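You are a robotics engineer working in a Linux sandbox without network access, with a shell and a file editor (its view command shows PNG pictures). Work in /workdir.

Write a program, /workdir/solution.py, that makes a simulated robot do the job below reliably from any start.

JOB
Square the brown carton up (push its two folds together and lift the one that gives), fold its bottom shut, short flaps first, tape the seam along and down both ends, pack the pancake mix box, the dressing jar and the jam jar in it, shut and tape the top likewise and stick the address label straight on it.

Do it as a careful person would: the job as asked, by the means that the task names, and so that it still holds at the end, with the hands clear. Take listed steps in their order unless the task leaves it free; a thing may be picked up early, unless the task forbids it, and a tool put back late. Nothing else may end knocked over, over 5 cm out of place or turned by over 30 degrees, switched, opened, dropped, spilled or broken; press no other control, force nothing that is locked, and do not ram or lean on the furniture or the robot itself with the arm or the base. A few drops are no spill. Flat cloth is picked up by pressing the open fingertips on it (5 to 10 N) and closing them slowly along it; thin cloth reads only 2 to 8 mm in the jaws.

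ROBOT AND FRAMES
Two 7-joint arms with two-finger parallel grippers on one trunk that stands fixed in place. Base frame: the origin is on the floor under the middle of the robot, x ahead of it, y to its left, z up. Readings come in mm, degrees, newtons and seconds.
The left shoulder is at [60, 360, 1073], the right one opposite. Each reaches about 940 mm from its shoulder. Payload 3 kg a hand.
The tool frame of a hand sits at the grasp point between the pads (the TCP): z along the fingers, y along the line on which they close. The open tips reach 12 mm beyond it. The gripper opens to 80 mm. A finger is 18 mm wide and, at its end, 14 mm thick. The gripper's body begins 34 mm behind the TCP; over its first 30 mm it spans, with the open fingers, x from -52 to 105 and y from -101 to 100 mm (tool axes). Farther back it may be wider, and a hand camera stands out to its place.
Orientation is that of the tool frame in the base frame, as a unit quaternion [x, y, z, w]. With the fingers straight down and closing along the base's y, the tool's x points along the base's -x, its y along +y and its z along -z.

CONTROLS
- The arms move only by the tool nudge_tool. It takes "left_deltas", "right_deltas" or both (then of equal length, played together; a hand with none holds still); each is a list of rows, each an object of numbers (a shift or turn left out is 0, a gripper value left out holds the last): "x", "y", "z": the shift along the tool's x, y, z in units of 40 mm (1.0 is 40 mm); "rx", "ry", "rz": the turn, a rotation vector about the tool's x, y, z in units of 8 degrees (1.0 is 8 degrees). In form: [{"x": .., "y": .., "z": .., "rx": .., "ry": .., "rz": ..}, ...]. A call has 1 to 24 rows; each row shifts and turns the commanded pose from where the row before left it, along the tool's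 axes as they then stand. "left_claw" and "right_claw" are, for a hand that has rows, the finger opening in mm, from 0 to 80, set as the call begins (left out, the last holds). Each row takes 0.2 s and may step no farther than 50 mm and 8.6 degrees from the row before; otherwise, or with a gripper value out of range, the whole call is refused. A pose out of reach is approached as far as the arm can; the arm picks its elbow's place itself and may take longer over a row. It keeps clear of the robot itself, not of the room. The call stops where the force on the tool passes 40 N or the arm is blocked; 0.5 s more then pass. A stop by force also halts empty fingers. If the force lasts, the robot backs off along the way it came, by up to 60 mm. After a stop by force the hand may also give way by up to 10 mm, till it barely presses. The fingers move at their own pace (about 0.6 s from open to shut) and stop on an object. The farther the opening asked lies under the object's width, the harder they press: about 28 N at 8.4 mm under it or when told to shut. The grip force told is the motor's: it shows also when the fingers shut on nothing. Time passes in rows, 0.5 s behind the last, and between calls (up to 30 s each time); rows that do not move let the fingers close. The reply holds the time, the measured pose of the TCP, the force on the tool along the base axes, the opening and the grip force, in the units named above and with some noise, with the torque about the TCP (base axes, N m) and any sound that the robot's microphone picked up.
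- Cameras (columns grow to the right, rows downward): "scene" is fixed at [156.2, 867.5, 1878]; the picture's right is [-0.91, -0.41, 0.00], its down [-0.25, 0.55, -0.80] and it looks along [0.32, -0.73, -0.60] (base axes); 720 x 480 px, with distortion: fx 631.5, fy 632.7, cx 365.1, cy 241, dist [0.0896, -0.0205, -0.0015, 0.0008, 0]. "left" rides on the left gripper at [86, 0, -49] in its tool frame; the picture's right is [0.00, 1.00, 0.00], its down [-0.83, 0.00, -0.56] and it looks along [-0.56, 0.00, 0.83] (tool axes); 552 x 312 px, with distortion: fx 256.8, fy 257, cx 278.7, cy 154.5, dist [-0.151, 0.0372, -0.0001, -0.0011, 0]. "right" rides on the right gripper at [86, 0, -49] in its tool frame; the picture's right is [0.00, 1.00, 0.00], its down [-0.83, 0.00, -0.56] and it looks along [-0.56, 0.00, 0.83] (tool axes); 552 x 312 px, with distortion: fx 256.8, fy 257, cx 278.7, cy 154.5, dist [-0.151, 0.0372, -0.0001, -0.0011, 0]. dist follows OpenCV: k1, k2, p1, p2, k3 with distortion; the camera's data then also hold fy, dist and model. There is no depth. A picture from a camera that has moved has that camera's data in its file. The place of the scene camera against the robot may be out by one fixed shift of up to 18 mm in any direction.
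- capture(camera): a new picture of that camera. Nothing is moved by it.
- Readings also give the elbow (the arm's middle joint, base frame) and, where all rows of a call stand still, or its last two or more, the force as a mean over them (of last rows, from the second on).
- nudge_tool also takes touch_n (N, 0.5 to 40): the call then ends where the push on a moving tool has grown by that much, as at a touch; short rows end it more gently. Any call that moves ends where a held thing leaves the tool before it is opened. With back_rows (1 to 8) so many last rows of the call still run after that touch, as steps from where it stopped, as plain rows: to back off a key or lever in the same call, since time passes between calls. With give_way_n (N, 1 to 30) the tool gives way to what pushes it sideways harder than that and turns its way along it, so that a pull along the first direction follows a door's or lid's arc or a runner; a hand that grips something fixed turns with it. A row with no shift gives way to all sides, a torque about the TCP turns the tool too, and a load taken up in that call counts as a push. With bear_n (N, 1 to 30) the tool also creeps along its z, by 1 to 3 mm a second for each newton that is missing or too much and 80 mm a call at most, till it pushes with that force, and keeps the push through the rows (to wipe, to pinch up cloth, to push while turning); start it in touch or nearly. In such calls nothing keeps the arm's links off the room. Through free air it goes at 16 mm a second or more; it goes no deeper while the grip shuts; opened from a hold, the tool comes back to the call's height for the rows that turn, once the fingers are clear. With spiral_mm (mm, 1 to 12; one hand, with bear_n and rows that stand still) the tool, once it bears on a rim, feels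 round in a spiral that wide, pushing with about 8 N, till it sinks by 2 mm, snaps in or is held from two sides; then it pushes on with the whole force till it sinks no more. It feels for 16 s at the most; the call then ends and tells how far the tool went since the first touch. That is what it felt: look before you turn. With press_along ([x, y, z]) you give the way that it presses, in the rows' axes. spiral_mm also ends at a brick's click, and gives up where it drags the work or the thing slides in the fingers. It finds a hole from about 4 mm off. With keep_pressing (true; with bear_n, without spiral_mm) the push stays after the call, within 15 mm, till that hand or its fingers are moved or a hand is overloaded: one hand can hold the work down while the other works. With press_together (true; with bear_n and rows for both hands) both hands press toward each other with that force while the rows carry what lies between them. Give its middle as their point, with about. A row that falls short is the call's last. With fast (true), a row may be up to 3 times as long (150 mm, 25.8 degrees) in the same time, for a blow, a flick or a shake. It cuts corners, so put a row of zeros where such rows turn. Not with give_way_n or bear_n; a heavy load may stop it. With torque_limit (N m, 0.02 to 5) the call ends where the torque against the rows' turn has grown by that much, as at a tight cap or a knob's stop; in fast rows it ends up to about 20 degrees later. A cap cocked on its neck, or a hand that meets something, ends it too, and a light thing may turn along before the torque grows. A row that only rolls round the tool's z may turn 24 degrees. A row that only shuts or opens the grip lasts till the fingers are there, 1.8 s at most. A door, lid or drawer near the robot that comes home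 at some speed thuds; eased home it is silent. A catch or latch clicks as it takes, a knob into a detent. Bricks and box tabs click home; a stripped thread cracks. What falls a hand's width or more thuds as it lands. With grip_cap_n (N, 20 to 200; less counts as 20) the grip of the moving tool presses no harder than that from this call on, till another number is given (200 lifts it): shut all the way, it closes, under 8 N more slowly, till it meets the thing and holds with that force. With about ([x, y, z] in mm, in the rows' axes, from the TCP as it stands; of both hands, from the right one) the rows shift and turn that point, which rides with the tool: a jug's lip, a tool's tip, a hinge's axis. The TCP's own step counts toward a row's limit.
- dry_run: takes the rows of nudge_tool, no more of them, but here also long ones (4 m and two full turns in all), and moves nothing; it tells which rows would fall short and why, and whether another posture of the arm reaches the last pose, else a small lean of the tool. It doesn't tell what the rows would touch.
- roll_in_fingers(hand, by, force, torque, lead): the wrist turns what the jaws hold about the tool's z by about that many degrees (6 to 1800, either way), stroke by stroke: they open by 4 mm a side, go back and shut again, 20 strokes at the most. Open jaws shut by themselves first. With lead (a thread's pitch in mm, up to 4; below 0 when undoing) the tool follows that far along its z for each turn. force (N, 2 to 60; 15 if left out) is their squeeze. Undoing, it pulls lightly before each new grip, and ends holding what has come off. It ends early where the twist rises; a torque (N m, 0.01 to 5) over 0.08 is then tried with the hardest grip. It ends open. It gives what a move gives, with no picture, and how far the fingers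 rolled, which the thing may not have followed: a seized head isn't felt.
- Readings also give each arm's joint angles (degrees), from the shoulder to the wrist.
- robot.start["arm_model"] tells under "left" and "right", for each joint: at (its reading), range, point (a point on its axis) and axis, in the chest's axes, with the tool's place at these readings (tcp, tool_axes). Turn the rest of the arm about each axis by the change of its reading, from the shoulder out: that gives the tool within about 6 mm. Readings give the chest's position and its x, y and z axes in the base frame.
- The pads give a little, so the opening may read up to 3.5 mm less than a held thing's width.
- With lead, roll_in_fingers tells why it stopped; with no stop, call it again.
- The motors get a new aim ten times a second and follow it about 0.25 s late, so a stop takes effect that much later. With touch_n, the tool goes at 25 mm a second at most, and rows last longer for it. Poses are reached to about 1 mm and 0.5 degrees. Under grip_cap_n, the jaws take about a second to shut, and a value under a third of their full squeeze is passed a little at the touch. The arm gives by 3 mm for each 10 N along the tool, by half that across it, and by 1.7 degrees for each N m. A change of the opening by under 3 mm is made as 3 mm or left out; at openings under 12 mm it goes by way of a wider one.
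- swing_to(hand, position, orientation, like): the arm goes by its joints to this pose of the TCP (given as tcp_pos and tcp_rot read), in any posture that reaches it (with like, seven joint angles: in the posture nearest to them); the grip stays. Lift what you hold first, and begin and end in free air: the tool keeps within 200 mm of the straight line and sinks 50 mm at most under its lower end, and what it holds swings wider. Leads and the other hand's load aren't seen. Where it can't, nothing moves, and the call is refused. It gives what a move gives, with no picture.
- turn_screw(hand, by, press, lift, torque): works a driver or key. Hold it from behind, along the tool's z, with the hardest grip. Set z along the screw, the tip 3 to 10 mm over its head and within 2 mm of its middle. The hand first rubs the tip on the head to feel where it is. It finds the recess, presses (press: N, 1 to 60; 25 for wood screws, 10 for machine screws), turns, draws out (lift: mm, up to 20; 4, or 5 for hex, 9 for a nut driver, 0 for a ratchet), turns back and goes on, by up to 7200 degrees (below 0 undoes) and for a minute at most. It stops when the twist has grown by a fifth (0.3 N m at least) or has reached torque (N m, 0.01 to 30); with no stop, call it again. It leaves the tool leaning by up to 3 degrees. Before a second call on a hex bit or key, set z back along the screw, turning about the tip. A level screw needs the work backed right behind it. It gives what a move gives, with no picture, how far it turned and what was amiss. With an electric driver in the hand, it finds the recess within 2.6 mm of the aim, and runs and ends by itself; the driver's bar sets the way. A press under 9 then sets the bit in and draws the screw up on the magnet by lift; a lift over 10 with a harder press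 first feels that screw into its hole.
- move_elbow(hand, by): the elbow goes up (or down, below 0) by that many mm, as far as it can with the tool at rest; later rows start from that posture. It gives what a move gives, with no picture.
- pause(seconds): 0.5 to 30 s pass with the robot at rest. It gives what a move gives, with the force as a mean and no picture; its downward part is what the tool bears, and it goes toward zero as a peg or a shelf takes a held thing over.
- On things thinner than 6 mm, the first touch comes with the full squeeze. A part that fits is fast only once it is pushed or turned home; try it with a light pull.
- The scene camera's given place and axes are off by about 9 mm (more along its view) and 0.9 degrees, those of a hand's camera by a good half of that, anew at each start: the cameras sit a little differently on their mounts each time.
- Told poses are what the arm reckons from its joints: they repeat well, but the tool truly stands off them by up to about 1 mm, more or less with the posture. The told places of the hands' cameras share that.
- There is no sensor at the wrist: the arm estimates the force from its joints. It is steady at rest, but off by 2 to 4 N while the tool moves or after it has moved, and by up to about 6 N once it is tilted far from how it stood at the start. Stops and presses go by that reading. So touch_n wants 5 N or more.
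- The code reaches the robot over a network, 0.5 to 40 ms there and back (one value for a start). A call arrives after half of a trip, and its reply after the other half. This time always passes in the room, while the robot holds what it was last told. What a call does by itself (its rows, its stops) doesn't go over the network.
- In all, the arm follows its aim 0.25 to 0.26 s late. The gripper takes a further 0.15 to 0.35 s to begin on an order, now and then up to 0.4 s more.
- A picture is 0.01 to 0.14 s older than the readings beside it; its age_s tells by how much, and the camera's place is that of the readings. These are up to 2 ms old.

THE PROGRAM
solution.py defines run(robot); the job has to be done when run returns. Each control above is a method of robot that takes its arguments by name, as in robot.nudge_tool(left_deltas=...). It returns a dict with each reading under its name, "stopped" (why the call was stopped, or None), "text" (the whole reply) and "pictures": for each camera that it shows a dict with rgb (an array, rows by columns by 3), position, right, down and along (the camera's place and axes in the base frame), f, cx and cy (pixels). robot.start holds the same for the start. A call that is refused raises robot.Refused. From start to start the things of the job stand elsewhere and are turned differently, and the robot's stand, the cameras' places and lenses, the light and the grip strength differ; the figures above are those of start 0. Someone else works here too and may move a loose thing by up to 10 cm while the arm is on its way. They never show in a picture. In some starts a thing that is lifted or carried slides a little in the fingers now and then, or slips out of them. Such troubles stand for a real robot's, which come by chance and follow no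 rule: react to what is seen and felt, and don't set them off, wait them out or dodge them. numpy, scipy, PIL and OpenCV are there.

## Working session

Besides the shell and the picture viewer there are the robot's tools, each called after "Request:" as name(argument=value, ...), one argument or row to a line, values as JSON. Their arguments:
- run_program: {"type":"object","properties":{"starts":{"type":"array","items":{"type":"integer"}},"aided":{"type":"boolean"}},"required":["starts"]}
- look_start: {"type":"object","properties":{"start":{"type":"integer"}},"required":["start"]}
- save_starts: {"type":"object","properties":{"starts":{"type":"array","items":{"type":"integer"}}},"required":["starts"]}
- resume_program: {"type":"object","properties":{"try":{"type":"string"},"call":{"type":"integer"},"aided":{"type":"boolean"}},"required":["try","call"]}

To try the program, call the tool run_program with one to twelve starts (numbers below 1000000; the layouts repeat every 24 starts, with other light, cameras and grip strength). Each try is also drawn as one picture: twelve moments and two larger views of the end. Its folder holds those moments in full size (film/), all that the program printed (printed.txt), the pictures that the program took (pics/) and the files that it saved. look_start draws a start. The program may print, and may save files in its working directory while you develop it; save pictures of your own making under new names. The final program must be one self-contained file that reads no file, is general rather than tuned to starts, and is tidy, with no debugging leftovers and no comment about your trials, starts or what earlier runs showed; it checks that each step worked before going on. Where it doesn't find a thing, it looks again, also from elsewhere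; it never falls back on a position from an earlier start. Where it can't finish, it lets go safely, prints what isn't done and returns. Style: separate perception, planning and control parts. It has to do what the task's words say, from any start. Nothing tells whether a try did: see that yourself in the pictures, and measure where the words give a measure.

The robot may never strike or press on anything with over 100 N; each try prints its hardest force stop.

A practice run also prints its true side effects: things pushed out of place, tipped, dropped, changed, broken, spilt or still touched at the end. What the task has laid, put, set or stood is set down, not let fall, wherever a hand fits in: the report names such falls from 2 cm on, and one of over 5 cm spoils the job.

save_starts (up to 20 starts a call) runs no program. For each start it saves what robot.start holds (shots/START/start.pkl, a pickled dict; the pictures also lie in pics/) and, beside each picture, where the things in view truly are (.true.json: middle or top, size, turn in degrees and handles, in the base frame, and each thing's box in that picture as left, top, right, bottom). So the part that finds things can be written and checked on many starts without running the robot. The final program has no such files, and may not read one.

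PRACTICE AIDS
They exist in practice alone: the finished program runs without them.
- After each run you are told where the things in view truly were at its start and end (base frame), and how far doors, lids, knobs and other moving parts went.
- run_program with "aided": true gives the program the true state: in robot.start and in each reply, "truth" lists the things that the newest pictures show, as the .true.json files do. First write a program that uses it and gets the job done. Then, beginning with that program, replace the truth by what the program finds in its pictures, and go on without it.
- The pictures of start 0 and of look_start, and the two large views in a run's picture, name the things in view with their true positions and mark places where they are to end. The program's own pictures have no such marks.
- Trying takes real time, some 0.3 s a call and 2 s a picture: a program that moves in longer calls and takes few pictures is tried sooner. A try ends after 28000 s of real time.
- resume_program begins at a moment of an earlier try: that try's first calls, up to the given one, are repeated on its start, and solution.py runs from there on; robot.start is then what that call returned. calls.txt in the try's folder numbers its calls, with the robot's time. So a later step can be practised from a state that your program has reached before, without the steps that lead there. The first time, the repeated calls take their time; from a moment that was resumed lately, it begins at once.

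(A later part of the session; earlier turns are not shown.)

```bash
cd /workdir; cat src/25_eyes.py
```

```text
# =============================================================================================
# Perception: the things
# =============================================================================================

def jar_look(colour):
    return Outline.circle(62.8 * Z, 24.2, colour), JAR_HEIGHT * Z, colour, 0


def gun_outline():
    """The ring of the roll, the top of the handle and the end of the roller."""
    hub = vec(36.6, 10.7, 54.1)
    core = Outline.circle(hub, 38.1, ORANGE)
    handle = Outline.lines([(-34, -7.5, 43.5), (-151.4, -7.5, 43.5), (-151.4, -26.8, 43.5), (-34, -26.8, 43.5)], RED, 7)
    return Outline.join([Outline(core.points, core.along, -core.inward, core.colours), Outline.circle(hub, 53.6, ORANGE), handle,
                         Outline.circle(vec(141.6, -50.9, 54.2), 12, DARK, 10)])


LABEL_OUTLINE = Outline.rectangle((-58, 58), (-38.2, 38.2), 0.8, WHITE)
LABEL_MIDDLE = LABEL_END + X * LABEL_LENGTH / 2
LOOKS = {               # each thing's outline, a point on it with its colour, and how far it may be turned on the table
    PANCAKE: (Outline.rectangle((-52.8, 52.8), (-27, 27), 40.7, YELLOW), PANCAKE_SIZE[2] * Z, YELLOW, 90),
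    DRESSING: jar_look(GREEN),
    JAM: jar_look(RED),
    GUN: (gun_outline(), GUN_HUB, RED, 180),
    FEEDER: (LABEL_OUTLINE.placed(Pose(LABEL_MIDDLE)), LABEL_MIDDLE, WHITE, 75),
    LABEL: (LABEL_OUTLINE, 0 * Z, WHITE, 90),
    LEAFLET: (Outline.lines([(-5, 210, 190), (-69.6, 210, 5), (-69.6, -210, 5), (-5, -210, 190)], CREAM, 20, vec(-0.94, 0, 0.33)),
              vec(-30, 0, 90), ANY, 20),
    TABLE: (Outline.rectangle((-TABLE_DEPTH / 2, TABLE_DEPTH / 2), (-TABLE_WIDTH / 2, TABLE_WIDTH / 2), 0, GREY, 45), 0 * Z, ANY, 0),
}


TAPE_OUTLINE = Outline.join([Outline.lines([(-side * LENGTH / 2, -side * TAPE_WIDTH / 2, 0.3), (side * LENGTH / 2, -side * TAPE_WIDTH / 2, 0.3)], ORANGE)
                             for side in (-1, 1)])
RESTING_FLAPS = ((0, 0, 0, 0), (0, 55, 0, 55), (0, 88, 52, 88), SPRUNG, (-68, 0, -68, 0))
FLAP_FACE = np.array([(x, face * CARD / 2, z) for x in range(-60, 61, 20) for z in (12, 29, 46, 63) for face in (-1, 1)])


@functools.lru_cache()
def plate_outline(wall, flap):
    """Both faces of a wall, or of a flap without its hinge."""
    half, height = (WIDTH / 2, SHORT_HINGE) if wall % 2 else (LENGTH / 2, LONG_HINGE)
    corners = ([(2 - half, 0), (2 - half, FLAP), (half - 2, FLAP), (half - 2, 0)] if flap
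               else [(-half, -height), (-half, height), (half, height), (half, -height), (-half, -height)])
    return Outline.join([Outline.lines([(x, face * CARD / 2, z) for x, z in corners], BROWN, 12, Y) for face in (-1, 1)])


def carton_outline(carton):
    """The walls and the upper flaps, and the lower ones too while it lies.  Of taped flaps the tape shows best."""
    ends = [end for end in (1, -1) if not (carton.taped if end > 0 else carton.stands())]
    return Outline.join([plate_outline(k, False).placed(carton.wall(k)) for k in range(4)]
                        + [plate_outline(k, True).placed(carton.flap(k, end=end)) for k in range(4) for end in ends]
                        + [TAPE_OUTLINE.placed(carton.lid())] * carton.taped)


def variants(carton):
    """Other ways in which the carton's creases may have come to rest."""
    if carton.lies() and carton.skew > 10:
        return [carton.sheared(skew) for skew in range(2, 135, 11)]
    return [carton.changed(upper=upper) for upper in RESTING_FLAPS if carton.stands() and carton.upper != SHUT]


def grid(reach_x, reach_y, step):
    return np.array([(x, y, 0) for x in np.arange(-(reach_x // step), reach_x // step + 1) * step
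                     for y in np.arange(-(reach_y // step), reach_y // step + 1) * step], float)


class Eyes:
    """Keeps the room up to date from the pictures of the hands' cameras."""

    def __init__(self, room):
        self.room = room
        self.mounts = dict.fromkeys(HANDS, Pose((0, 0, 0)))

    def view(self, picture):
        """The white label on its feeder is not to be taken for the table."""
        places = self.room.places
        points = places.get(TABLE, BEFORE_ROBOT).outer(grid(TABLE_DEPTH / 2 - 10, TABLE_WIDTH / 2 - 10, 12))
        return View(picture, self.mounts[picture['hand']], points, [solid.placed(places[FEEDER]) for solid in SHAPES[FEEDER] if FEEDER in places])

    def outline(self, name, thing):
        return carton_outline(thing) if name == CARTON else LOOKS[name][0].placed(thing)

    def shown(self, name, thing, view):
        """Which points of a thing's outline a view should show.  The red and green edges are round and show only as contours."""
        outline = self.outline(name, thing)
        solids = self.room.solids(name, TABLE) + (thing.solids() if name == CARTON else [])
        contour = (outline.inward * (outline.points - view.camera.p)).sum(axis=1) < 15
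        return view.shows(outline.points, solids) & (contour | ~np.isin(outline.colours, (RED, GREEN)))

    def spots(self, name, views, colour, height, step):
        """The points over the table, and not on other things, at which some view shows a thing's colour."""
        points = self.room.places[TABLE].outer(grid(TABLE_DEPTH / 2, TABLE_WIDTH / 2, step)) * (1, 1, 0) + height * Z
        alike = [Solid(solid.pose, 2 * solid.half + 30)
                 for solid in self.room.solids(name, CARTON, *(other for other in LOOKS if LOOKS[other][2] != colour))]

        def coloured(view):
            behind = points + (points - view.camera.p) * (height - BEFORE_ROBOT.p[2]) / (view.camera.p[2] - height)
            return view.share(colour, view.project(points)) * view.shows(behind, alike)
        points = points[np.max([coloured(view) for view in views], axis=0) > 0.5]
        return points[clearance(points[:, None] - 20 * Z, self.room.solids(name, TABLE, CARTON)) > 0]

    def seek(self, name, views, guess, reach=2000, step=8):
        """Looks for a thing within reach of a guessed place.  Returns its place, or None."""
        outline, anchor, colour, freedom = LOOKS[name]
        about = guess.outer(anchor)
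        shifts = grid(reach, reach, step) if colour == ANY else self.spots(name, views, colour, about[2], step) - about
        shifts = shifts[np.linalg.norm(shifts, axis=1) <= reach]
        if not len(shifts):
            return None
        turns = span(-freedom, freedom, math.degrees(1.4 * step / np.linalg.norm(outline.points - anchor, axis=1).max())) if freedom else [0]
        place = shifted(guess, search([(view, outline.placed(guess), 1) for view in views], about, shifts, turns, step), about)
        shown, cameras = [self.shown(name, place, view) for view in views], [view.camera for view in views]
        change, agreeing = adjust(lambda change: (outline.placed(shifted(place, change)), cameras), (9, 9, 5 if freedom else 0.01), views, shown)
        return shifted(place, change) if agreeing.sum() >= max(9, (0.25 if len(views) > 1 else 0.45) * np.sum(shown)) else None

    @staticmethod
    def seek_table(views, step=12):
        """The place at which the table would cover most of the grey that the views show, and least else; or None."""
        choices, points = [], grid(600, 816, step).reshape(1 + 1200 // step, -1, 3)
        near = np.linalg.norm(points, axis=-1) < 280
        for yaw in span(-60, 60, 3):
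            frame = Pose.upright(BEFORE_ROBOT.p, yaw)
            pixels = [view.project(frame.outer(points)) for view in views]
            grey, seen = (sum(view.share(colour, uv) * ~view.glaring[view.pixel(uv)] for view, uv in zip(views, pixels))
                          for colour in (GREY, ANY))
            covered = near * cv2.blur((grey - 0.3 * seen) / np.maximum(seen, 1), (TABLE_WIDTH // step, TABLE_DEPTH // step),
                                      borderType=cv2.BORDER_CONSTANT)
            choices.append((covered.max(), frame @ Pose(points.reshape(-1, 3)[covered.argmax()])))
        share, place = max(choices, key=lambda choice: choice[0])
        return place if share > 0.05 else None

    def survey(self, pictures):
        """Finds what it can of the table and the things on it.  Returns whether that is all of them."""
        room, table = self.room, self.seek_table([self.view(picture) for picture in pictures])
        if table is None:
            return False
        room.places.clear()
        room.places[TABLE] = table
        views = [self.view(picture) for picture in pictures]
        for name in (LEAFLET, FEEDER, GUN, *GOODS):
            place = (self.seek(name, views, table @ Pose((TABLE_DEPTH / 2 - 70, TABLE_WIDTH / 4, 0)), 130, 16) if name == LEAFLET
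                     else self.seek(name, views, table))
            if place:
                room.places[name] = place
        room.carton, share = self.seek_flat(views, Carton.lying(table, 2), 60)
        return len(room.places) == len(SHAPES) and share > 0.25

    def seek_flat(self, views, guess, freedom):
        """Looks for the flat carton all over the table."""
        about = guess.floor().at(0, -WIDTH / 2, 2 * CARD)
        shifts = self.spots(CARTON, views, BROWN, about[2], 20) - about
        if not len(shifts):
            return guess, 0
        rim = Outline.rectangle((-ON_FLAPS, ON_FLAPS), (-LENGTH / 2 - WIDTH, LENGTH / 2), 2 * CARD, BROWN, 25).placed(guess.floor())
        change = search([(view, rim, 1) for view in views], about, shifts, span(-freedom, freedom, 6), 20)
        return self.fit_carton(guess.changed(pose=shifted(guess.pose, change, about)), views)

    def calibrate(self, pictures):
        """Finds how the right camera truly sits on its mount, so that all things agree in all pictures."""
        views, room = [self.view(picture) for picture in pictures], self.room
        things, mount = {**room.places, CARTON: room.carton}, self.mounts['right']

        def changed(changes):
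            moved = {name: thing.changed(pose=shifted(thing.pose, change)) if name == CARTON else shifted(thing, change)
                     for (name, thing), change in zip(things.items(), changes[6:].reshape(-1, 3))}
            return moved, mount @ Pose(changes[:3], from_rotvec(np.radians(changes[3:6])))

        def model(changes):
            moved, mount = changed(changes)
            return Outline.join([self.outline(*item) for item in moved.items()]), [view.told @ mount for view in views]
        shown = [np.concatenate([self.shown(name, thing, view) for name, thing in things.items()]) for view in views]
        spreads = [5] * 3 + [0.6] * 3 + [value for name in things for value in (9, 9, 0.01 if name in (DRESSING, JAM) else 3)]
        changes, _ = adjust(model, spreads, views, shown, (12, 10, 8, 6, 4, 3, 2, 2))
        moved, self.mounts['right'] = changed(changes)
        room.carton = moved.pop(CARTON)
        room.places.update(moved)

    def locate(self, name, picture, reach=170):
        place = self.seek(name, [self.view(picture)], self.room.places[name], reach, 6)
        if place:
            self.room.places[name] = place
        return place is not None

    def seek_label(self, picture):
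        return self.seek(LABEL, [self.view(picture)], self.room.carton.lid() @ Pose((0, LABEL_ASIDE, 0)), 80, 6)

    @staticmethod
    def gun_seat(picture):
        """How far along the fingers the top of the held gun lies, at the grip and at the roller.

        Its handle passes right under the camera, and looks the narrower the farther off it is."""
        view = View(dict(picture, hiding=NO_LOAD), Pose((0, 0, 0)), np.zeros((0, 3)))
        edges = np.tanh(np.linalg.norm(cv2.Sobel(view.rgb, cv2.CV_32F, 1, 0, ksize=1), axis=2) / 0.3)
        shares = np.linspace(0, 1, 40)
        sights = Z + np.outer(1.08 * shares - 0.56, Y)
        choices, widths = np.array(list(itertools.product(span(0.06, 0.7, 0.003), span(0.03, 0.3, 0.002)))), 0
        for side in (-1, 1):
            uv = view.project(sights + side * (choices @ [1 - shares, shares])[..., None] * X, Pose((0, 0, 0)))
            scores = cv2.remap(edges, uv.astype(np.float32), None, cv2.INTER_LINEAR) * (0.3 + view.share(RED, uv - (4 * side, 0)))
            widths += choices[scores.sum(axis=1).argmax()]
        first, last = CAMERA.outer(sights[[0, -1]] * (HANDLE_WIDTH - 1) / widths[:, None])
        return first[2] + (last[2] - first[2]) * (vec(0, GUN_GRIP[0] - GUN_ROLLER[0]) - first[0]) / (last[0] - first[0])

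    def glance(self, view):
        """Notes where things have gone that a view should show and does not."""
        for name, place in self.room.places.items():
            shown = self.shown(name, place, view)
            if name not in (TABLE, LEAFLET) and shown.mean() > 0.4 and not self.room.carton.holds(place):
                outline = self.outline(name, place).part(shown)
                if view.evidence(*vars(outline).values(), 6).mean() < 0.35:
                    found = self.seek(name, [view], place, 130)
                    if found and found.distance_to(place) > 12:
                        self.room.places[name] = found

    def fit_carton(self, carton, views):
        """The carton near a guess that suits the views best, and the share of its edges that they bear out."""
        flaps, skew = carton.stands() and carton.upper != SHUT, carton.skew > 10 and SHUT not in (carton.upper, carton.lower)
        cameras = [view.camera for view in views]

        def changed(changes):
            moved = carton.changed(pose=shifted(carton.pose, changes), upper=carton.upper + changes[3:7] * flaps)
            return moved.sheared(carton.skew + changes[7] * skew)
        shown = [self.shown(CARTON, carton, view) for view in views]
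        changes, agreeing = adjust(lambda changes: (carton_outline(changed(changes)), cameras), (9, 9, 4, 6, 6, 6, 6, 5), views, shown)
        return changed(changes), agreeing.sum() / max(40, np.sum(shown))

    def suits(self, carton, views):
        """How well the views bear out those edges of a carton that they should show."""
        outlines = [carton_outline(carton).part(self.shown(CARTON, carton, view)) for view in views]
        return sum((view.evidence(*vars(outline).values(), 2) - 0.25) @ view.weights(outline.points) for view, outline in zip(views, outlines))

    def seek_carton(self, carton, views, reach, step):
        outlines = [carton_outline(carton).part(self.shown(CARTON, carton, view)) for view in views]
        sights = [(view, outline, view.weights(outline.points)) for view, outline in zip(views, outlines)]
        change = search(sights, carton.pose.p, grid(reach, reach, step), span(-reach / 5, reach / 5, step / 2.5), step)
        return carton.changed(pose=shifted(carton.pose, change))

    def seek_flaps(self, carton, views):
        """The carton with the angles of the flaps that suit the views best."""
        walls, angles = ((LEFT, RIGHT), range(0, 61, 4)) if carton.upper == SHUT else ((LEFT, RIGHT, FAR, NEAR), range(-81, 91, 3))
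        for wall in walls if carton.stands() and not carton.taped else ():
            def score(guess):
                face = guess.flap(wall).outer(FLAP_FACE)
                return (self.suits(guess, views) - sum(view.unevenness(face[view.shows(face, guess.solids())]) for view in views) / 2
                        - abs(guess.upper[wall] - self.room.carton.upper[wall]) / 15)
            carton = max((carton.with_flap(wall, angle) for angle in (carton.upper[wall], *angles)), key=score)
        return carton

    def seek_among(self, guesses, views):
        """The carton that the best of some guesses leads to, and the share of its edges that the views bear out."""
        guess = max((self.seek_carton(guess, views, 110, 10) for guess in guesses), key=lambda guess: self.suits(guess, views))
        return self.fit_carton(self.seek_carton(self.seek_flaps(guess, views), views, 10, 5), views)

    def inspect(self, pictures, others=()):
        """Finds the carton near where it is expected.  One picture is enough only if it shows it just as expected."""
        carton, views = self.room.carton, [self.view(picture) for picture in pictures]
        found, share = self.seek_flat(views, carton, 30) if carton.skew < 10 else self.seek_among([carton], views)
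        others = [*others, *variants(carton)] if share < 0.62 and len(views) > 1 else others
        if others:
            found, share = max((found, share), self.seek_among(others, views), key=lambda fit: self.suits(fit[0], views))
        usual = share > 0.62 and found.pose.distance_to(carton.pose) < 15 and np.abs(np.subtract(found.upper, carton.upper)).max() < 15
        if share < 0.44 or len(views) == 1 and not usual:
            return False
        self.room.carton = found
        self.glance(views[-1])
        return True
```

```bash
cd /workdir; cat src/45_choices.py
```

```text
# =============================================================================================
# Planning: where to work and how to take things
# =============================================================================================

BEST_SITE = vec(648, -215, 0)          # where both hands reach all of the carton best
FOLD_OFFSET = (-20, -110, 0)           # where the carton is squared up, from there
PARKS = {'left': Pose((400, 230, 1100), DOWN), 'right': Pose((430, -520, 1100), DOWN)}
UPRIGHT_REACH, KNOB_REACH = 790, 900   # from the shoulder: with the fingers straight down, and to the gun's knob
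OUTLINES = {name: np.vstack([solid.surface(30) for solid in SHAPES[name]]) for name in (*GOODS, GUN)}
PACKING_LEANS = {PANCAKE: 15, DRESSING: -14, JAM: -14}
SHIFTING_LEANS, FAR_LEANS = (0, -14, 14, -28, 28), (-38, 38, -48, 48)
CARRYING_HEIGHTS = (16, JAR_HEIGHT + 14, 2 * ON_BOTTOM + FLAP + 14)
SLOTS = {PANCAKE: 0, DRESSING: 60, JAM: -60}      # along the carton


def hand_balls(poses, opening=0):
    balls = np.vstack([HAND_BALLS, finger_balls(opening)])
    return np.vstack([np.column_stack([pose.outer(balls[:, :3]), balls[:, 3]]) for pose in poses])


GRIPPING_BALLS = np.vstack([(*GUN_GRIP, 0), hand_balls([GUN_HOLD, GUN_HOLD.raised(60)], 50)])      # in the gun's frame


def ball_room(balls, solids):
    return float(clearance(balls[:, :3], solids, balls[:, 3]))


def hand_room(poses, solids, opening=0):
    return ball_room(hand_balls(poses, opening), solids)


def gap(name, place, solids):
    return float(clearance(place.outer(OUTLINES[name]), solids))


class Slides:
    """The easiest ways by which the gun slides and turns, on a grid of places round the one it has."""

    STEPS, HALF = vec(10, 10, 8), np.array((36, 36, 16))

    def __init__(self, start, solids, toll):
        """toll tells for places of the gun's knob how much they are to be avoided."""
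        self.start, self.knob, shape = start, start.outer(GUN_HUB), 2 * self.HALF + 1
        self.changes = (np.indices(shape).reshape(3, -1).T - self.HALF) * self.STEPS
        self.gaps = self.measure(solids)
        tolls = 1 + (np.maximum(16 - self.gaps, 0) / 4) ** 3 + toll(self.knob + self.changes * (1, 1, 0))
        tolls[(np.abs(self.changes) == self.HALF * self.STEPS).any(axis=1)] = 1e4
        moves = np.array([move for move in itertools.product((-1, 0, 1), repeat=3) if any(move)])
        lengths = np.linalg.norm(moves * self.STEPS * (1, 1, 2), axis=1)
        graph = sparse.spdiags(np.outer(lengths, tolls), moves @ (shape[1] * shape[2], shape[2], 1), len(tolls), len(tolls))
        self.costs, self.previous = sparse.csgraph.dijkstra(graph.tocsr(), indices=len(tolls) // 2, return_predecessors=True)

    def measure(self, solids):
        """The gun's distance to the solids at each place, read from a map with 2 mm to the pixel."""
        free = np.ones((600, 600), np.uint8)
        for corners in (solid.corners() - self.knob for solid in solids):
            if corners[:, 2].min() < 10:
                cv2.fillConvexPoly(free, cv2.convexHull(np.rint(corners[:, 1::-1] / 2 + 300).astype(np.int32)), 0)
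        distances, layers = 2 * cv2.distanceTransform(free, cv2.DIST_L2, 5) - 2, []
        for change in self.changes[:2 * self.HALF[2] + 1]:
            pixels = np.rint((shifted(self.start, change, self.knob).outer(OUTLINES[GUN]) - self.knob)[:, :2] / 2 + 300).astype(int)
            layers.append(np.min([distances[i:i + 361:5, j:j + 361:5] for i, j in np.unique(pixels, axis=0)], axis=0))
        return np.stack(layers, axis=-1).ravel()

    def place(self, cell):
        return shifted(self.start, self.changes[cell], self.knob)

    def carried(self, points, cells):
        """Where points of the gun are at each of these places."""
        changes, points = self.changes[cells], self.start.outer(points) - self.knob
        angles = np.radians(changes[:, 2, None, None])
        return (points * (1, 1, 0) * np.cos(angles) + np.cross(Z, points) * np.sin(angles) + points * Z
                + self.knob + (changes * (1, 1, 0))[:, None])

    def nearest(self, place):
        change = (*(place.outer(GUN_HUB) - self.knob)[:2], wrap(place.yaw - self.start.yaw))
        return np.linalg.norm(self.changes - change, axis=1).argmin()

    def way(self, cell):
        """The places on the way to one of the grid, with the corners rounded."""
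        cells = [cell]
        while self.previous[cells[-1]] >= 0:
            cells.append(self.previous[cells[-1]])
        changes = self.changes[cells[::-1]]
        changes[1:-1] = (changes[:-2] + changes[1:-1] + changes[2:]) / 3
        return [shifted(self.start, change, self.knob) for change in (*changes[:-1:2], changes[-1])]


class Planner:
    """Chooses places and grasps that suit the room and the arms."""

    def __init__(self, arms, room):
        self.arms, self.room = arms, room

    def on_table(self, points):
        """How far inside the table's edges the outermost of these points is."""
        inside = vec(TABLE_DEPTH, TABLE_WIDTH) / 2 - np.abs(self.room.places[TABLE].inner(points)[..., :2])
        return inside.min(axis=(-2, -1))

    def out_from(self, hand, point):
        return (point - self.arms[hand].shoulder) * (1, 1, 0)

    def best(self, paths, *handled, hand='right', opening=0, enough=Routes.GOOD + 4):
        """The path that the arm can follow best."""
        solids, best = self.room.solids(*handled), (0, None)
        for path in paths:
            rating = min(self.arms[hand].best_rating(path, solids, finger_balls(opening)), 0.1 if self.room.bars(path[0]) else 99)
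            if rating > best[0]:
                best = rating, path
            if rating >= enough:
                break
        if best[1] is None:
            raise Trouble('the %s hand cannot reach there' % hand)
        return best[1]

    @staticmethod
    def slide(name, start, goal, solids):
        """The places through which a thing slides to a goal without meeting these solids, or None."""
        least = min(10, *(gap(name, place, solids) - 2 for place in (start, goal)))
        middle, across = start.toward(goal, 0.5), np.cross(Z, unit(goal.p - start.p + 1e-6 * X))
        for bend in (0, -20, 20, -40, 40, -70, 70):
            way = between(start, middle.moved(across * bend), 4)[:-1] + between(middle.moved(across * bend), goal, 4)
            if clearance(np.vstack([place.outer(OUTLINES[name]) for place in way]), solids) >= least:
                return way
        return None

    # ---- the places of the carton

    def site(self):
        """Where the carton is to stand: as near the best place as the table allows."""
        table = self.room.places[TABLE]
        corners = block((-LENGTH / 2, LENGTH / 2), (-WIDTH / 2, WIDTH / 2), (0, 0)).corners()
        site = Pose(BEST_SITE).at_height(table.p[2])
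        return site.moved(table.x * max(0, -TABLE_DEPTH / 2 - table.inner(site.outer(corners))[:, 0].min()))

    def fold_goal(self):
        site = self.site()
        goal = site @ Pose(FOLD_OFFSET)
        return goal.moved(self.room.places[TABLE].x * max(0, 10 - self.on_table(goal.outer([(-40, -105, 0), (-40, 105, 0)]))))

    def foldable(self, floor, spare):
        """Whether both hands get at the folds of the flat carton here, with so much to spare."""
        poses = fold_grip(floor, 2, -7, -7)
        room = min(hand_room(poses.values(), self.obstacles(CARTON, *GOODS), 30) - 5,
                   830 - np.linalg.norm(self.out_from('left', poses['left'].p)),
                   self.on_table(floor.outer([(0, -LENGTH / 2, 0), (0, LENGTH / 2, 0)])) - 25,
                   25 - abs(floor.yaw))
        return room >= spare and self.arms['left'].best_rating(fold_lift(floor, self.fold_goal())['left'][::3]) > 8 + spare / 2

    def fold_start(self):
        """Where to slide the flat carton so that both hands get at its folds."""
        now, goal = self.room.carton.floor(), self.fold_goal()
        fixed = self.room.solids(CARTON, TABLE, *GOODS)
        outline = now.inner(np.vstack([solid.surface(60) for solid in self.room.carton.solids()]))
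        places = [Pose.upright(goal.at(ahead, aside, 0), yaw) for ahead in range(-30, 91, 15) for aside in range(50, 231, 15)
                  for yaw in np.clip(now.yaw + vec(0, -10, 10, -20), -15, 15)]
        places.sort(key=lambda place: 2 * (place.p - goal.p) @ goal.y + place.distance_to(now) + 3 * place.angle_to(now))
        least = min(5, clearance(now.outer(outline), fixed) - 1)
        for place in places:
            if all(clearance(pose.outer(outline), fixed) >= least for pose in between(now, place)) and self.foldable(place, 12):
                return place
        raise Trouble('there is no room to square the carton up')

    def working_space(self, flat=None):
        """Balls that fill what the carton and the hands sweep low over the table; flat is where the flat carton is slid."""
        site, now = self.site(), self.room.carton
        standing, upright = Carton(site.raised(ON_FLAPS)), Carton(site.raised(ON_BOTTOM))
        cartons, poses = [now] + [upright.changed(upper=(angle, 0, angle, 0)) for angle in (-100, -135)], []
        if flat is not None:
            goal = self.fold_goal()
            cartons += [Carton.lying(pose, 2) for pose in between(now.floor(), flat, 4)]
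            cartons += [Carton.lying(pose, skew) for pose, skew in zip(between(flat, goal, 3), (20, 40, 65, 90))]
            cartons += [Carton(pose) for pose in standing_up(cartons[-1], site)[::2]]
            poses += fold_approach(flat)['left'] + fold_lift(flat, goal)['left'][::2] + fold_release(goal)
        if flat is not None or now.pose.p[2] > upright.pose.p[2] + 20:
            cartons += [Carton(site.moved(site.x * ahead).raised(ON_BOTTOM), lower=SHUT) for ahead in (-30, 30)]
            for stage in (standing if flat is not None else now, tipped(standing, site)):
                poses += [pose for paths in quarter_turn(stage, site) for pose in paths['left']]
        poses += [long_spread(upright, angle)['left'] for angle in (-100, -135)]
        poses += [Taping(standing.lid()).far(Taping.FAR_STOPS[0], bite) for bite in (-7, 5)]
        points = np.vstack([solid.surface(40) for carton in cartons for solid in carton.solids()])
        balls = np.vstack([hand_balls(poses, 30), np.column_stack([points, np.full(len(points), 6.0)])])
        return balls[balls[:, 2] - balls[:, 3] < site.p[2] + JAR_HEIGHT + 25]

    # ---- the goods

    def reaches(self, hand, pose, spare=0):
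        """Whether a grasp is within the arm's reach, which grows as the hand leans toward its shoulder."""
        outward = self.out_from(hand, pose.p)
        return np.linalg.norm(outward) + spare < UPRIGHT_REACH + 165 * (pose.z @ unit(outward))

    def grasps(self, hand, name, place, leans, solids, spare=0, along=0):
        """The grasps of a good at a place that are within reach and clear of these solids, with so much to spare."""
        inward = bearing(-self.out_from(hand, place.p))
        sides = [place.yaw, place.yaw + 180] if name == PANCAKE else [inward + by for by in range(-180, 180, 20)]
        sides.sort(key=lambda side: abs(wrap(side - inward)))
        for lean, side in itertools.product(leans, sides):
            grasp = good_grasp(name, place.moved(place.x * along), heading(side), lean)
            if (self.reaches(hand, grasp, spare) and not self.room.bars(grasp.raised(90))
                    and hand_room([grasp, grasp.raised(40), grasp.raised(90)], solids, 76) > 2 + spare / 2):
                yield grasp

    def any_grasps(self, name, solids):
        """Lists of hands and grasps for shifting a good: the plain ones, those off the pancake box's middle, those that lean far."""
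        for leans, offsets in itertools.product((SHIFTING_LEANS, FAR_LEANS), ((0,), (-20, 20), (-32, 32)) if name == PANCAKE else ((0,),)):
            found = [(hand, grasp) for lean in leans for hand in ('right', 'left') for along in offsets
                     for grasp in self.grasps(hand, name, self.room.places[name], [lean], solids, along=along)]
            if found:
                yield found

    def obstacles(self, *but):
        return [solid for solid in self.room.solids(*but) if not solid.support]

    def in_way(self, name, place, space, margin=6):
        return ball_room(space, [solid.placed(place) for solid in SHAPES[name]]) < margin

    def at_its_turn(self, name):
        """What will stand round a good when it is to be packed."""
        carton = self.room.carton if self.room.carton.lower == SHUT else Carton(self.site().raised(ON_BOTTOM), lower=SHUT)
        if carton.upper[LEFT] > -30:
            carton = carton.changed(upper=(-68, 0, -68, 0))
        return self.obstacles(CARTON, *GOODS[:GOODS.index(name) + 1]) + carton.solids()

    def packable(self, name, place, spare=0):
        """Whether the right hand will be able to take a good at this place as it has to for packing."""
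        return any(self.grasps('right', name, place, [PACKING_LEANS[name]], self.at_its_turn(name), spare))

    def takeable(self, name, place, spare=0):
        """Whether a hand will be able to take a good at this place in some way."""
        solids = self.at_its_turn(name)
        return any(any(self.grasps(hand, name, place, SHIFTING_LEANS, solids, spare)) for hand in HANDS)

    def spare_places(self, name):
        """Free places on the table for a good, the nearest first.  The right side is needed till the carton is upright."""
        table, now = self.room.places[TABLE], self.room.places[name]
        others = self.obstacles(name)
        spots = np.array([table.at(x, y, 0) for x in np.arange(-TABLE_DEPTH / 2, TABLE_DEPTH / 2, 15)
                          for y in np.arange(-TABLE_WIDTH / 4, TABLE_WIDTH / 2, 15)])
        spots = spots[(clearance(spots[:, None] + 8 * Z, others) > 45) & ((spots[:, 1] > BEST_SITE[1]) | (self.room.carton.lower == SHUT))]
        places = [Pose.upright(spot, now.yaw + by) for spot in spots for by in ((0, -30, 30, -60, 60, 90) if name == PANCAKE else (0,))]
        places.sort(key=lambda place: place.distance_to(now) + abs(wrap(place.yaw - now.yaw)))
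        return (place for place in places if self.on_table(place.outer(OUTLINES[name])) > 10 and gap(name, place, others) > 24)

    def shifting(self, name, *wishes):
        """The hand and path that take a good to the nearest place that meets the first wish that can be met.

        The path begins above the good, goes down to it and ends with the good set down."""
        now, solids = self.room.places[name], self.obstacles(name)
        for grasps, wish in ((grasps, wish) for grasps in self.any_grasps(name, solids) for wish in wishes):
            tried = []
            for place in self.spare_places(name):
                if len(tried) > 30 or any(place.distance_to(old) + place.angle_to(old) < 25 for old in tried) or not wish(place):
                    continue
                tried.append(place)
                ways = (self.slide(name, now.raised(height), place.raised(height), solids) for height in CARRYING_HEIGHTS)
                way = next(filter(None, ways), None)
                for hand, grasp in grasps if way else ():
                    path = [grasp.raised(90)] + riding(grasp, [now] + way + [place])
                    if (self.reaches(hand, path[-1]) and hand_room(path[1:] + [path[-1].raised(45)], solids, 66) > 2
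                            and hand_room(path[2:-1], self.room.carton.solids(), 66) > 8
                            and self.arms[hand].best_rating(path, self.room.solids(name), finger_balls(70)) > 4):
                        return hand, path
        raise Trouble('the %s cannot be set aside' % name)

    def clearing(self, name, space):
        """The shift that takes a good out of the working space, if possible to where it can be packed from."""
        def aside(place):
            return not self.in_way(name, place, space, 16)

        return self.shifting(name, lambda place: aside(place) and self.packable(name, place, 8),
                             lambda place: aside(place) and self.takeable(name, place, 8), aside)

    def fetching(self, name, space):
        """The shift that takes a good to where it can be packed from."""
        now = self.room.places[name]
        return self.shifting(name, lambda place: place.distance_to(now) > 20 and not self.in_way(name, place, space)
                             and self.packable(name, place, 14))

    def freeing(self, name, blocked, space):
        """The shift that takes a good away from another one, which the hands do not get at."""
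        near = [solid.placed(self.room.places[blocked]) for solid in SHAPES[blocked]]
        least = gap(name, self.room.places[name], near) + 45
        return self.shifting(name, lambda place: gap(name, place, near) > least and not self.in_way(name, place, space))

    def packing(self, name):
        """The path that puts a good in the open carton.

        The pancake box goes in the middle, where the hand's body just fits lengthwise; it passes the flaps askew."""
        box = self.room.carton.pose
        slot = box @ Pose((SLOTS[name], 0, 2 * CARD - ON_BOTTOM))
        sides = [box.y, -box.y] if name == PANCAKE else [-box.x * np.sign(SLOTS[name])]
        rim = box.at(0, 0, LONG_HINGE)[2]
        clear = rim + FLAP + 12 + (PANCAKE_SIZE[2] if name == PANCAKE else JAR_HEIGHT)

        def paths():
            lean, others = PACKING_LEANS[name], self.obstacles(name)
            for grasp in self.grasps('right', name, self.room.places[name], [lean], others):
                for side, askew in itertools.product(sides, (35, -35) if name == PANCAKE else (0,)):
                    put, entry = (good_grasp(name, slot, turn(Z, by) @ side, lean) for by in (0, askew))
                    lowering = [entry.at_height(rim + 25), put.at_height(rim + 5), put]
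                    for crossing in crossings(grasp.at_height(clear), entry.at_height(clear)):
                        yield [grasp.raised(90), grasp] + crossing + lowering
        return 'right', self.best(paths(), name, CARTON, opening=70)

    # ---- the tape gun

    def grip_room(self, balls):
        """How much room the hand has at the gun's handle, from where GRIPPING_BALLS are; below 0 it cannot take the gun."""
        spare = UPRIGHT_REACH - 2 - np.linalg.norm((balls[..., 0, :] - self.arms['right'].shoulder)[..., :2], axis=-1)
        return np.minimum(spare, clearance(balls, self.obstacles(GUN), GRIPPING_BALLS[:, 3]) - 2)

    def gun_ready(self):
        return self.grip_room(self.room.places[GUN].outer(GRIPPING_BALLS[:, :3])) >= 0

    def gun_slides(self):
        def toll(knobs):
            beyond = np.linalg.norm((knobs - self.arms['right'].shoulder)[:, :2], axis=1) - KNOB_REACH + 20
            return np.maximum(beyond, 0) / 10 + np.maximum(110 - self.on_table(knobs[:, None]), 0)
        return Slides(self.room.places[GUN], self.obstacles(GUN), toll)

    def gun_returning(self, home):
        slides = self.gun_slides()
        way = slides.way(slides.nearest(home))
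        return way[:max(1, len(way) - 1)] + [home]

    def gun_fetching(self):
        """The gun's slide to a near place with room to take it by the handle."""
        slides, arm = self.gun_slides(), self.arms['right']
        cells = np.flatnonzero((slides.costs < 2500) & (slides.gaps > 3) & (slides.costs > 0))
        cells = cells[np.linalg.norm(self.out_from('right', slides.carried([GUN_GRIP], cells)[:, 0]), axis=1) < UPRIGHT_REACH]
        cells = cells[np.argsort(slides.costs[cells])[:6000]]
        room = np.minimum(self.grip_room(slides.carried(GRIPPING_BALLS[:, :3], cells)), slides.gaps[cells])
        order, failed = np.argsort(slides.costs[cells] + 30 * np.maximum(14 - room, 0)), []
        for cell in cells[order][room[order] > 3]:
            if len(failed) < 20 and slides.changes[cell, 2] not in failed:
                grip, way = slides.place(cell) @ GUN_HOLD, slides.way(cell)
                if arm.best_rating([grip.raised(90), grip], self.room.solids(GUN), finger_balls(50)) > 4 and any(self.gun_holds(way[-2:], 0)):
                    return way
                failed.append(slides.changes[cell, 2])
        raise Trouble('there is no room to take the tape gun')

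    def gun_holds(self, way, short):
        """The hand's paths that take the gun along a way: high above it, just above it, on it all the way, and up."""
        far = max(way, key=lambda place: np.linalg.norm(self.out_from('right', place.outer(GUN_HUB))))
        outward, fixed = bearing(self.out_from('right', far.outer(GUN_HUB))), self.obstacles(GUN)
        for lean, aside in itertools.product((22, 32, 41, 49, 10), (0, -15, 15, -30, 30, -50, 50)):
            path = riding(hub_hold(far, outward + aside, lean, short), [far] + way)[1:]
            if all(self.reaches('right', pose) for pose in path) and hand_room(path + [path[0].raised(30), path[-1].raised(30)], fixed, 50) > 4:
                yield [path[0].raised(130), path[0].raised(12)] + path + [path[-1].raised(50)]

    def gun_dragging(self, way):
        """The path that takes the gun as far along a way as one hold does, and whether that is a pinch of its knob."""
        for short, count in itertools.product((0, 24, 34, 43), range(len(way), 1, -1)):
            length = way[0].distance_to(way[count - 1]) + way[0].angle_to(way[count - 1])
            if (count == len(way) or length > 20) and (not short or count == 2 or length < 60):
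                try:
                    return self.best(self.gun_holds(way[:count], short), GUN, opening=50, enough=8), not short
                except Trouble:
                    continue
        raise Trouble('the right hand cannot slide the tape gun')

    # ---- the label

    def peeling(self):
        """The path that peels the label off.  If one posture of the arm will do for both, it goes on to the laying."""
        feeder, lid = self.room.places[FEEDER], self.room.carton.lid()
        try:
            return 'right', self.best((label_peeling(feeder, camera) + label_laying(lid, camera) for camera in (-1, 1)), FEEDER, CARTON, enough=99)
        except Trouble:
            return 'right', self.best((label_peeling(feeder, camera) for camera in (-1, 1)), FEEDER, enough=99)
```

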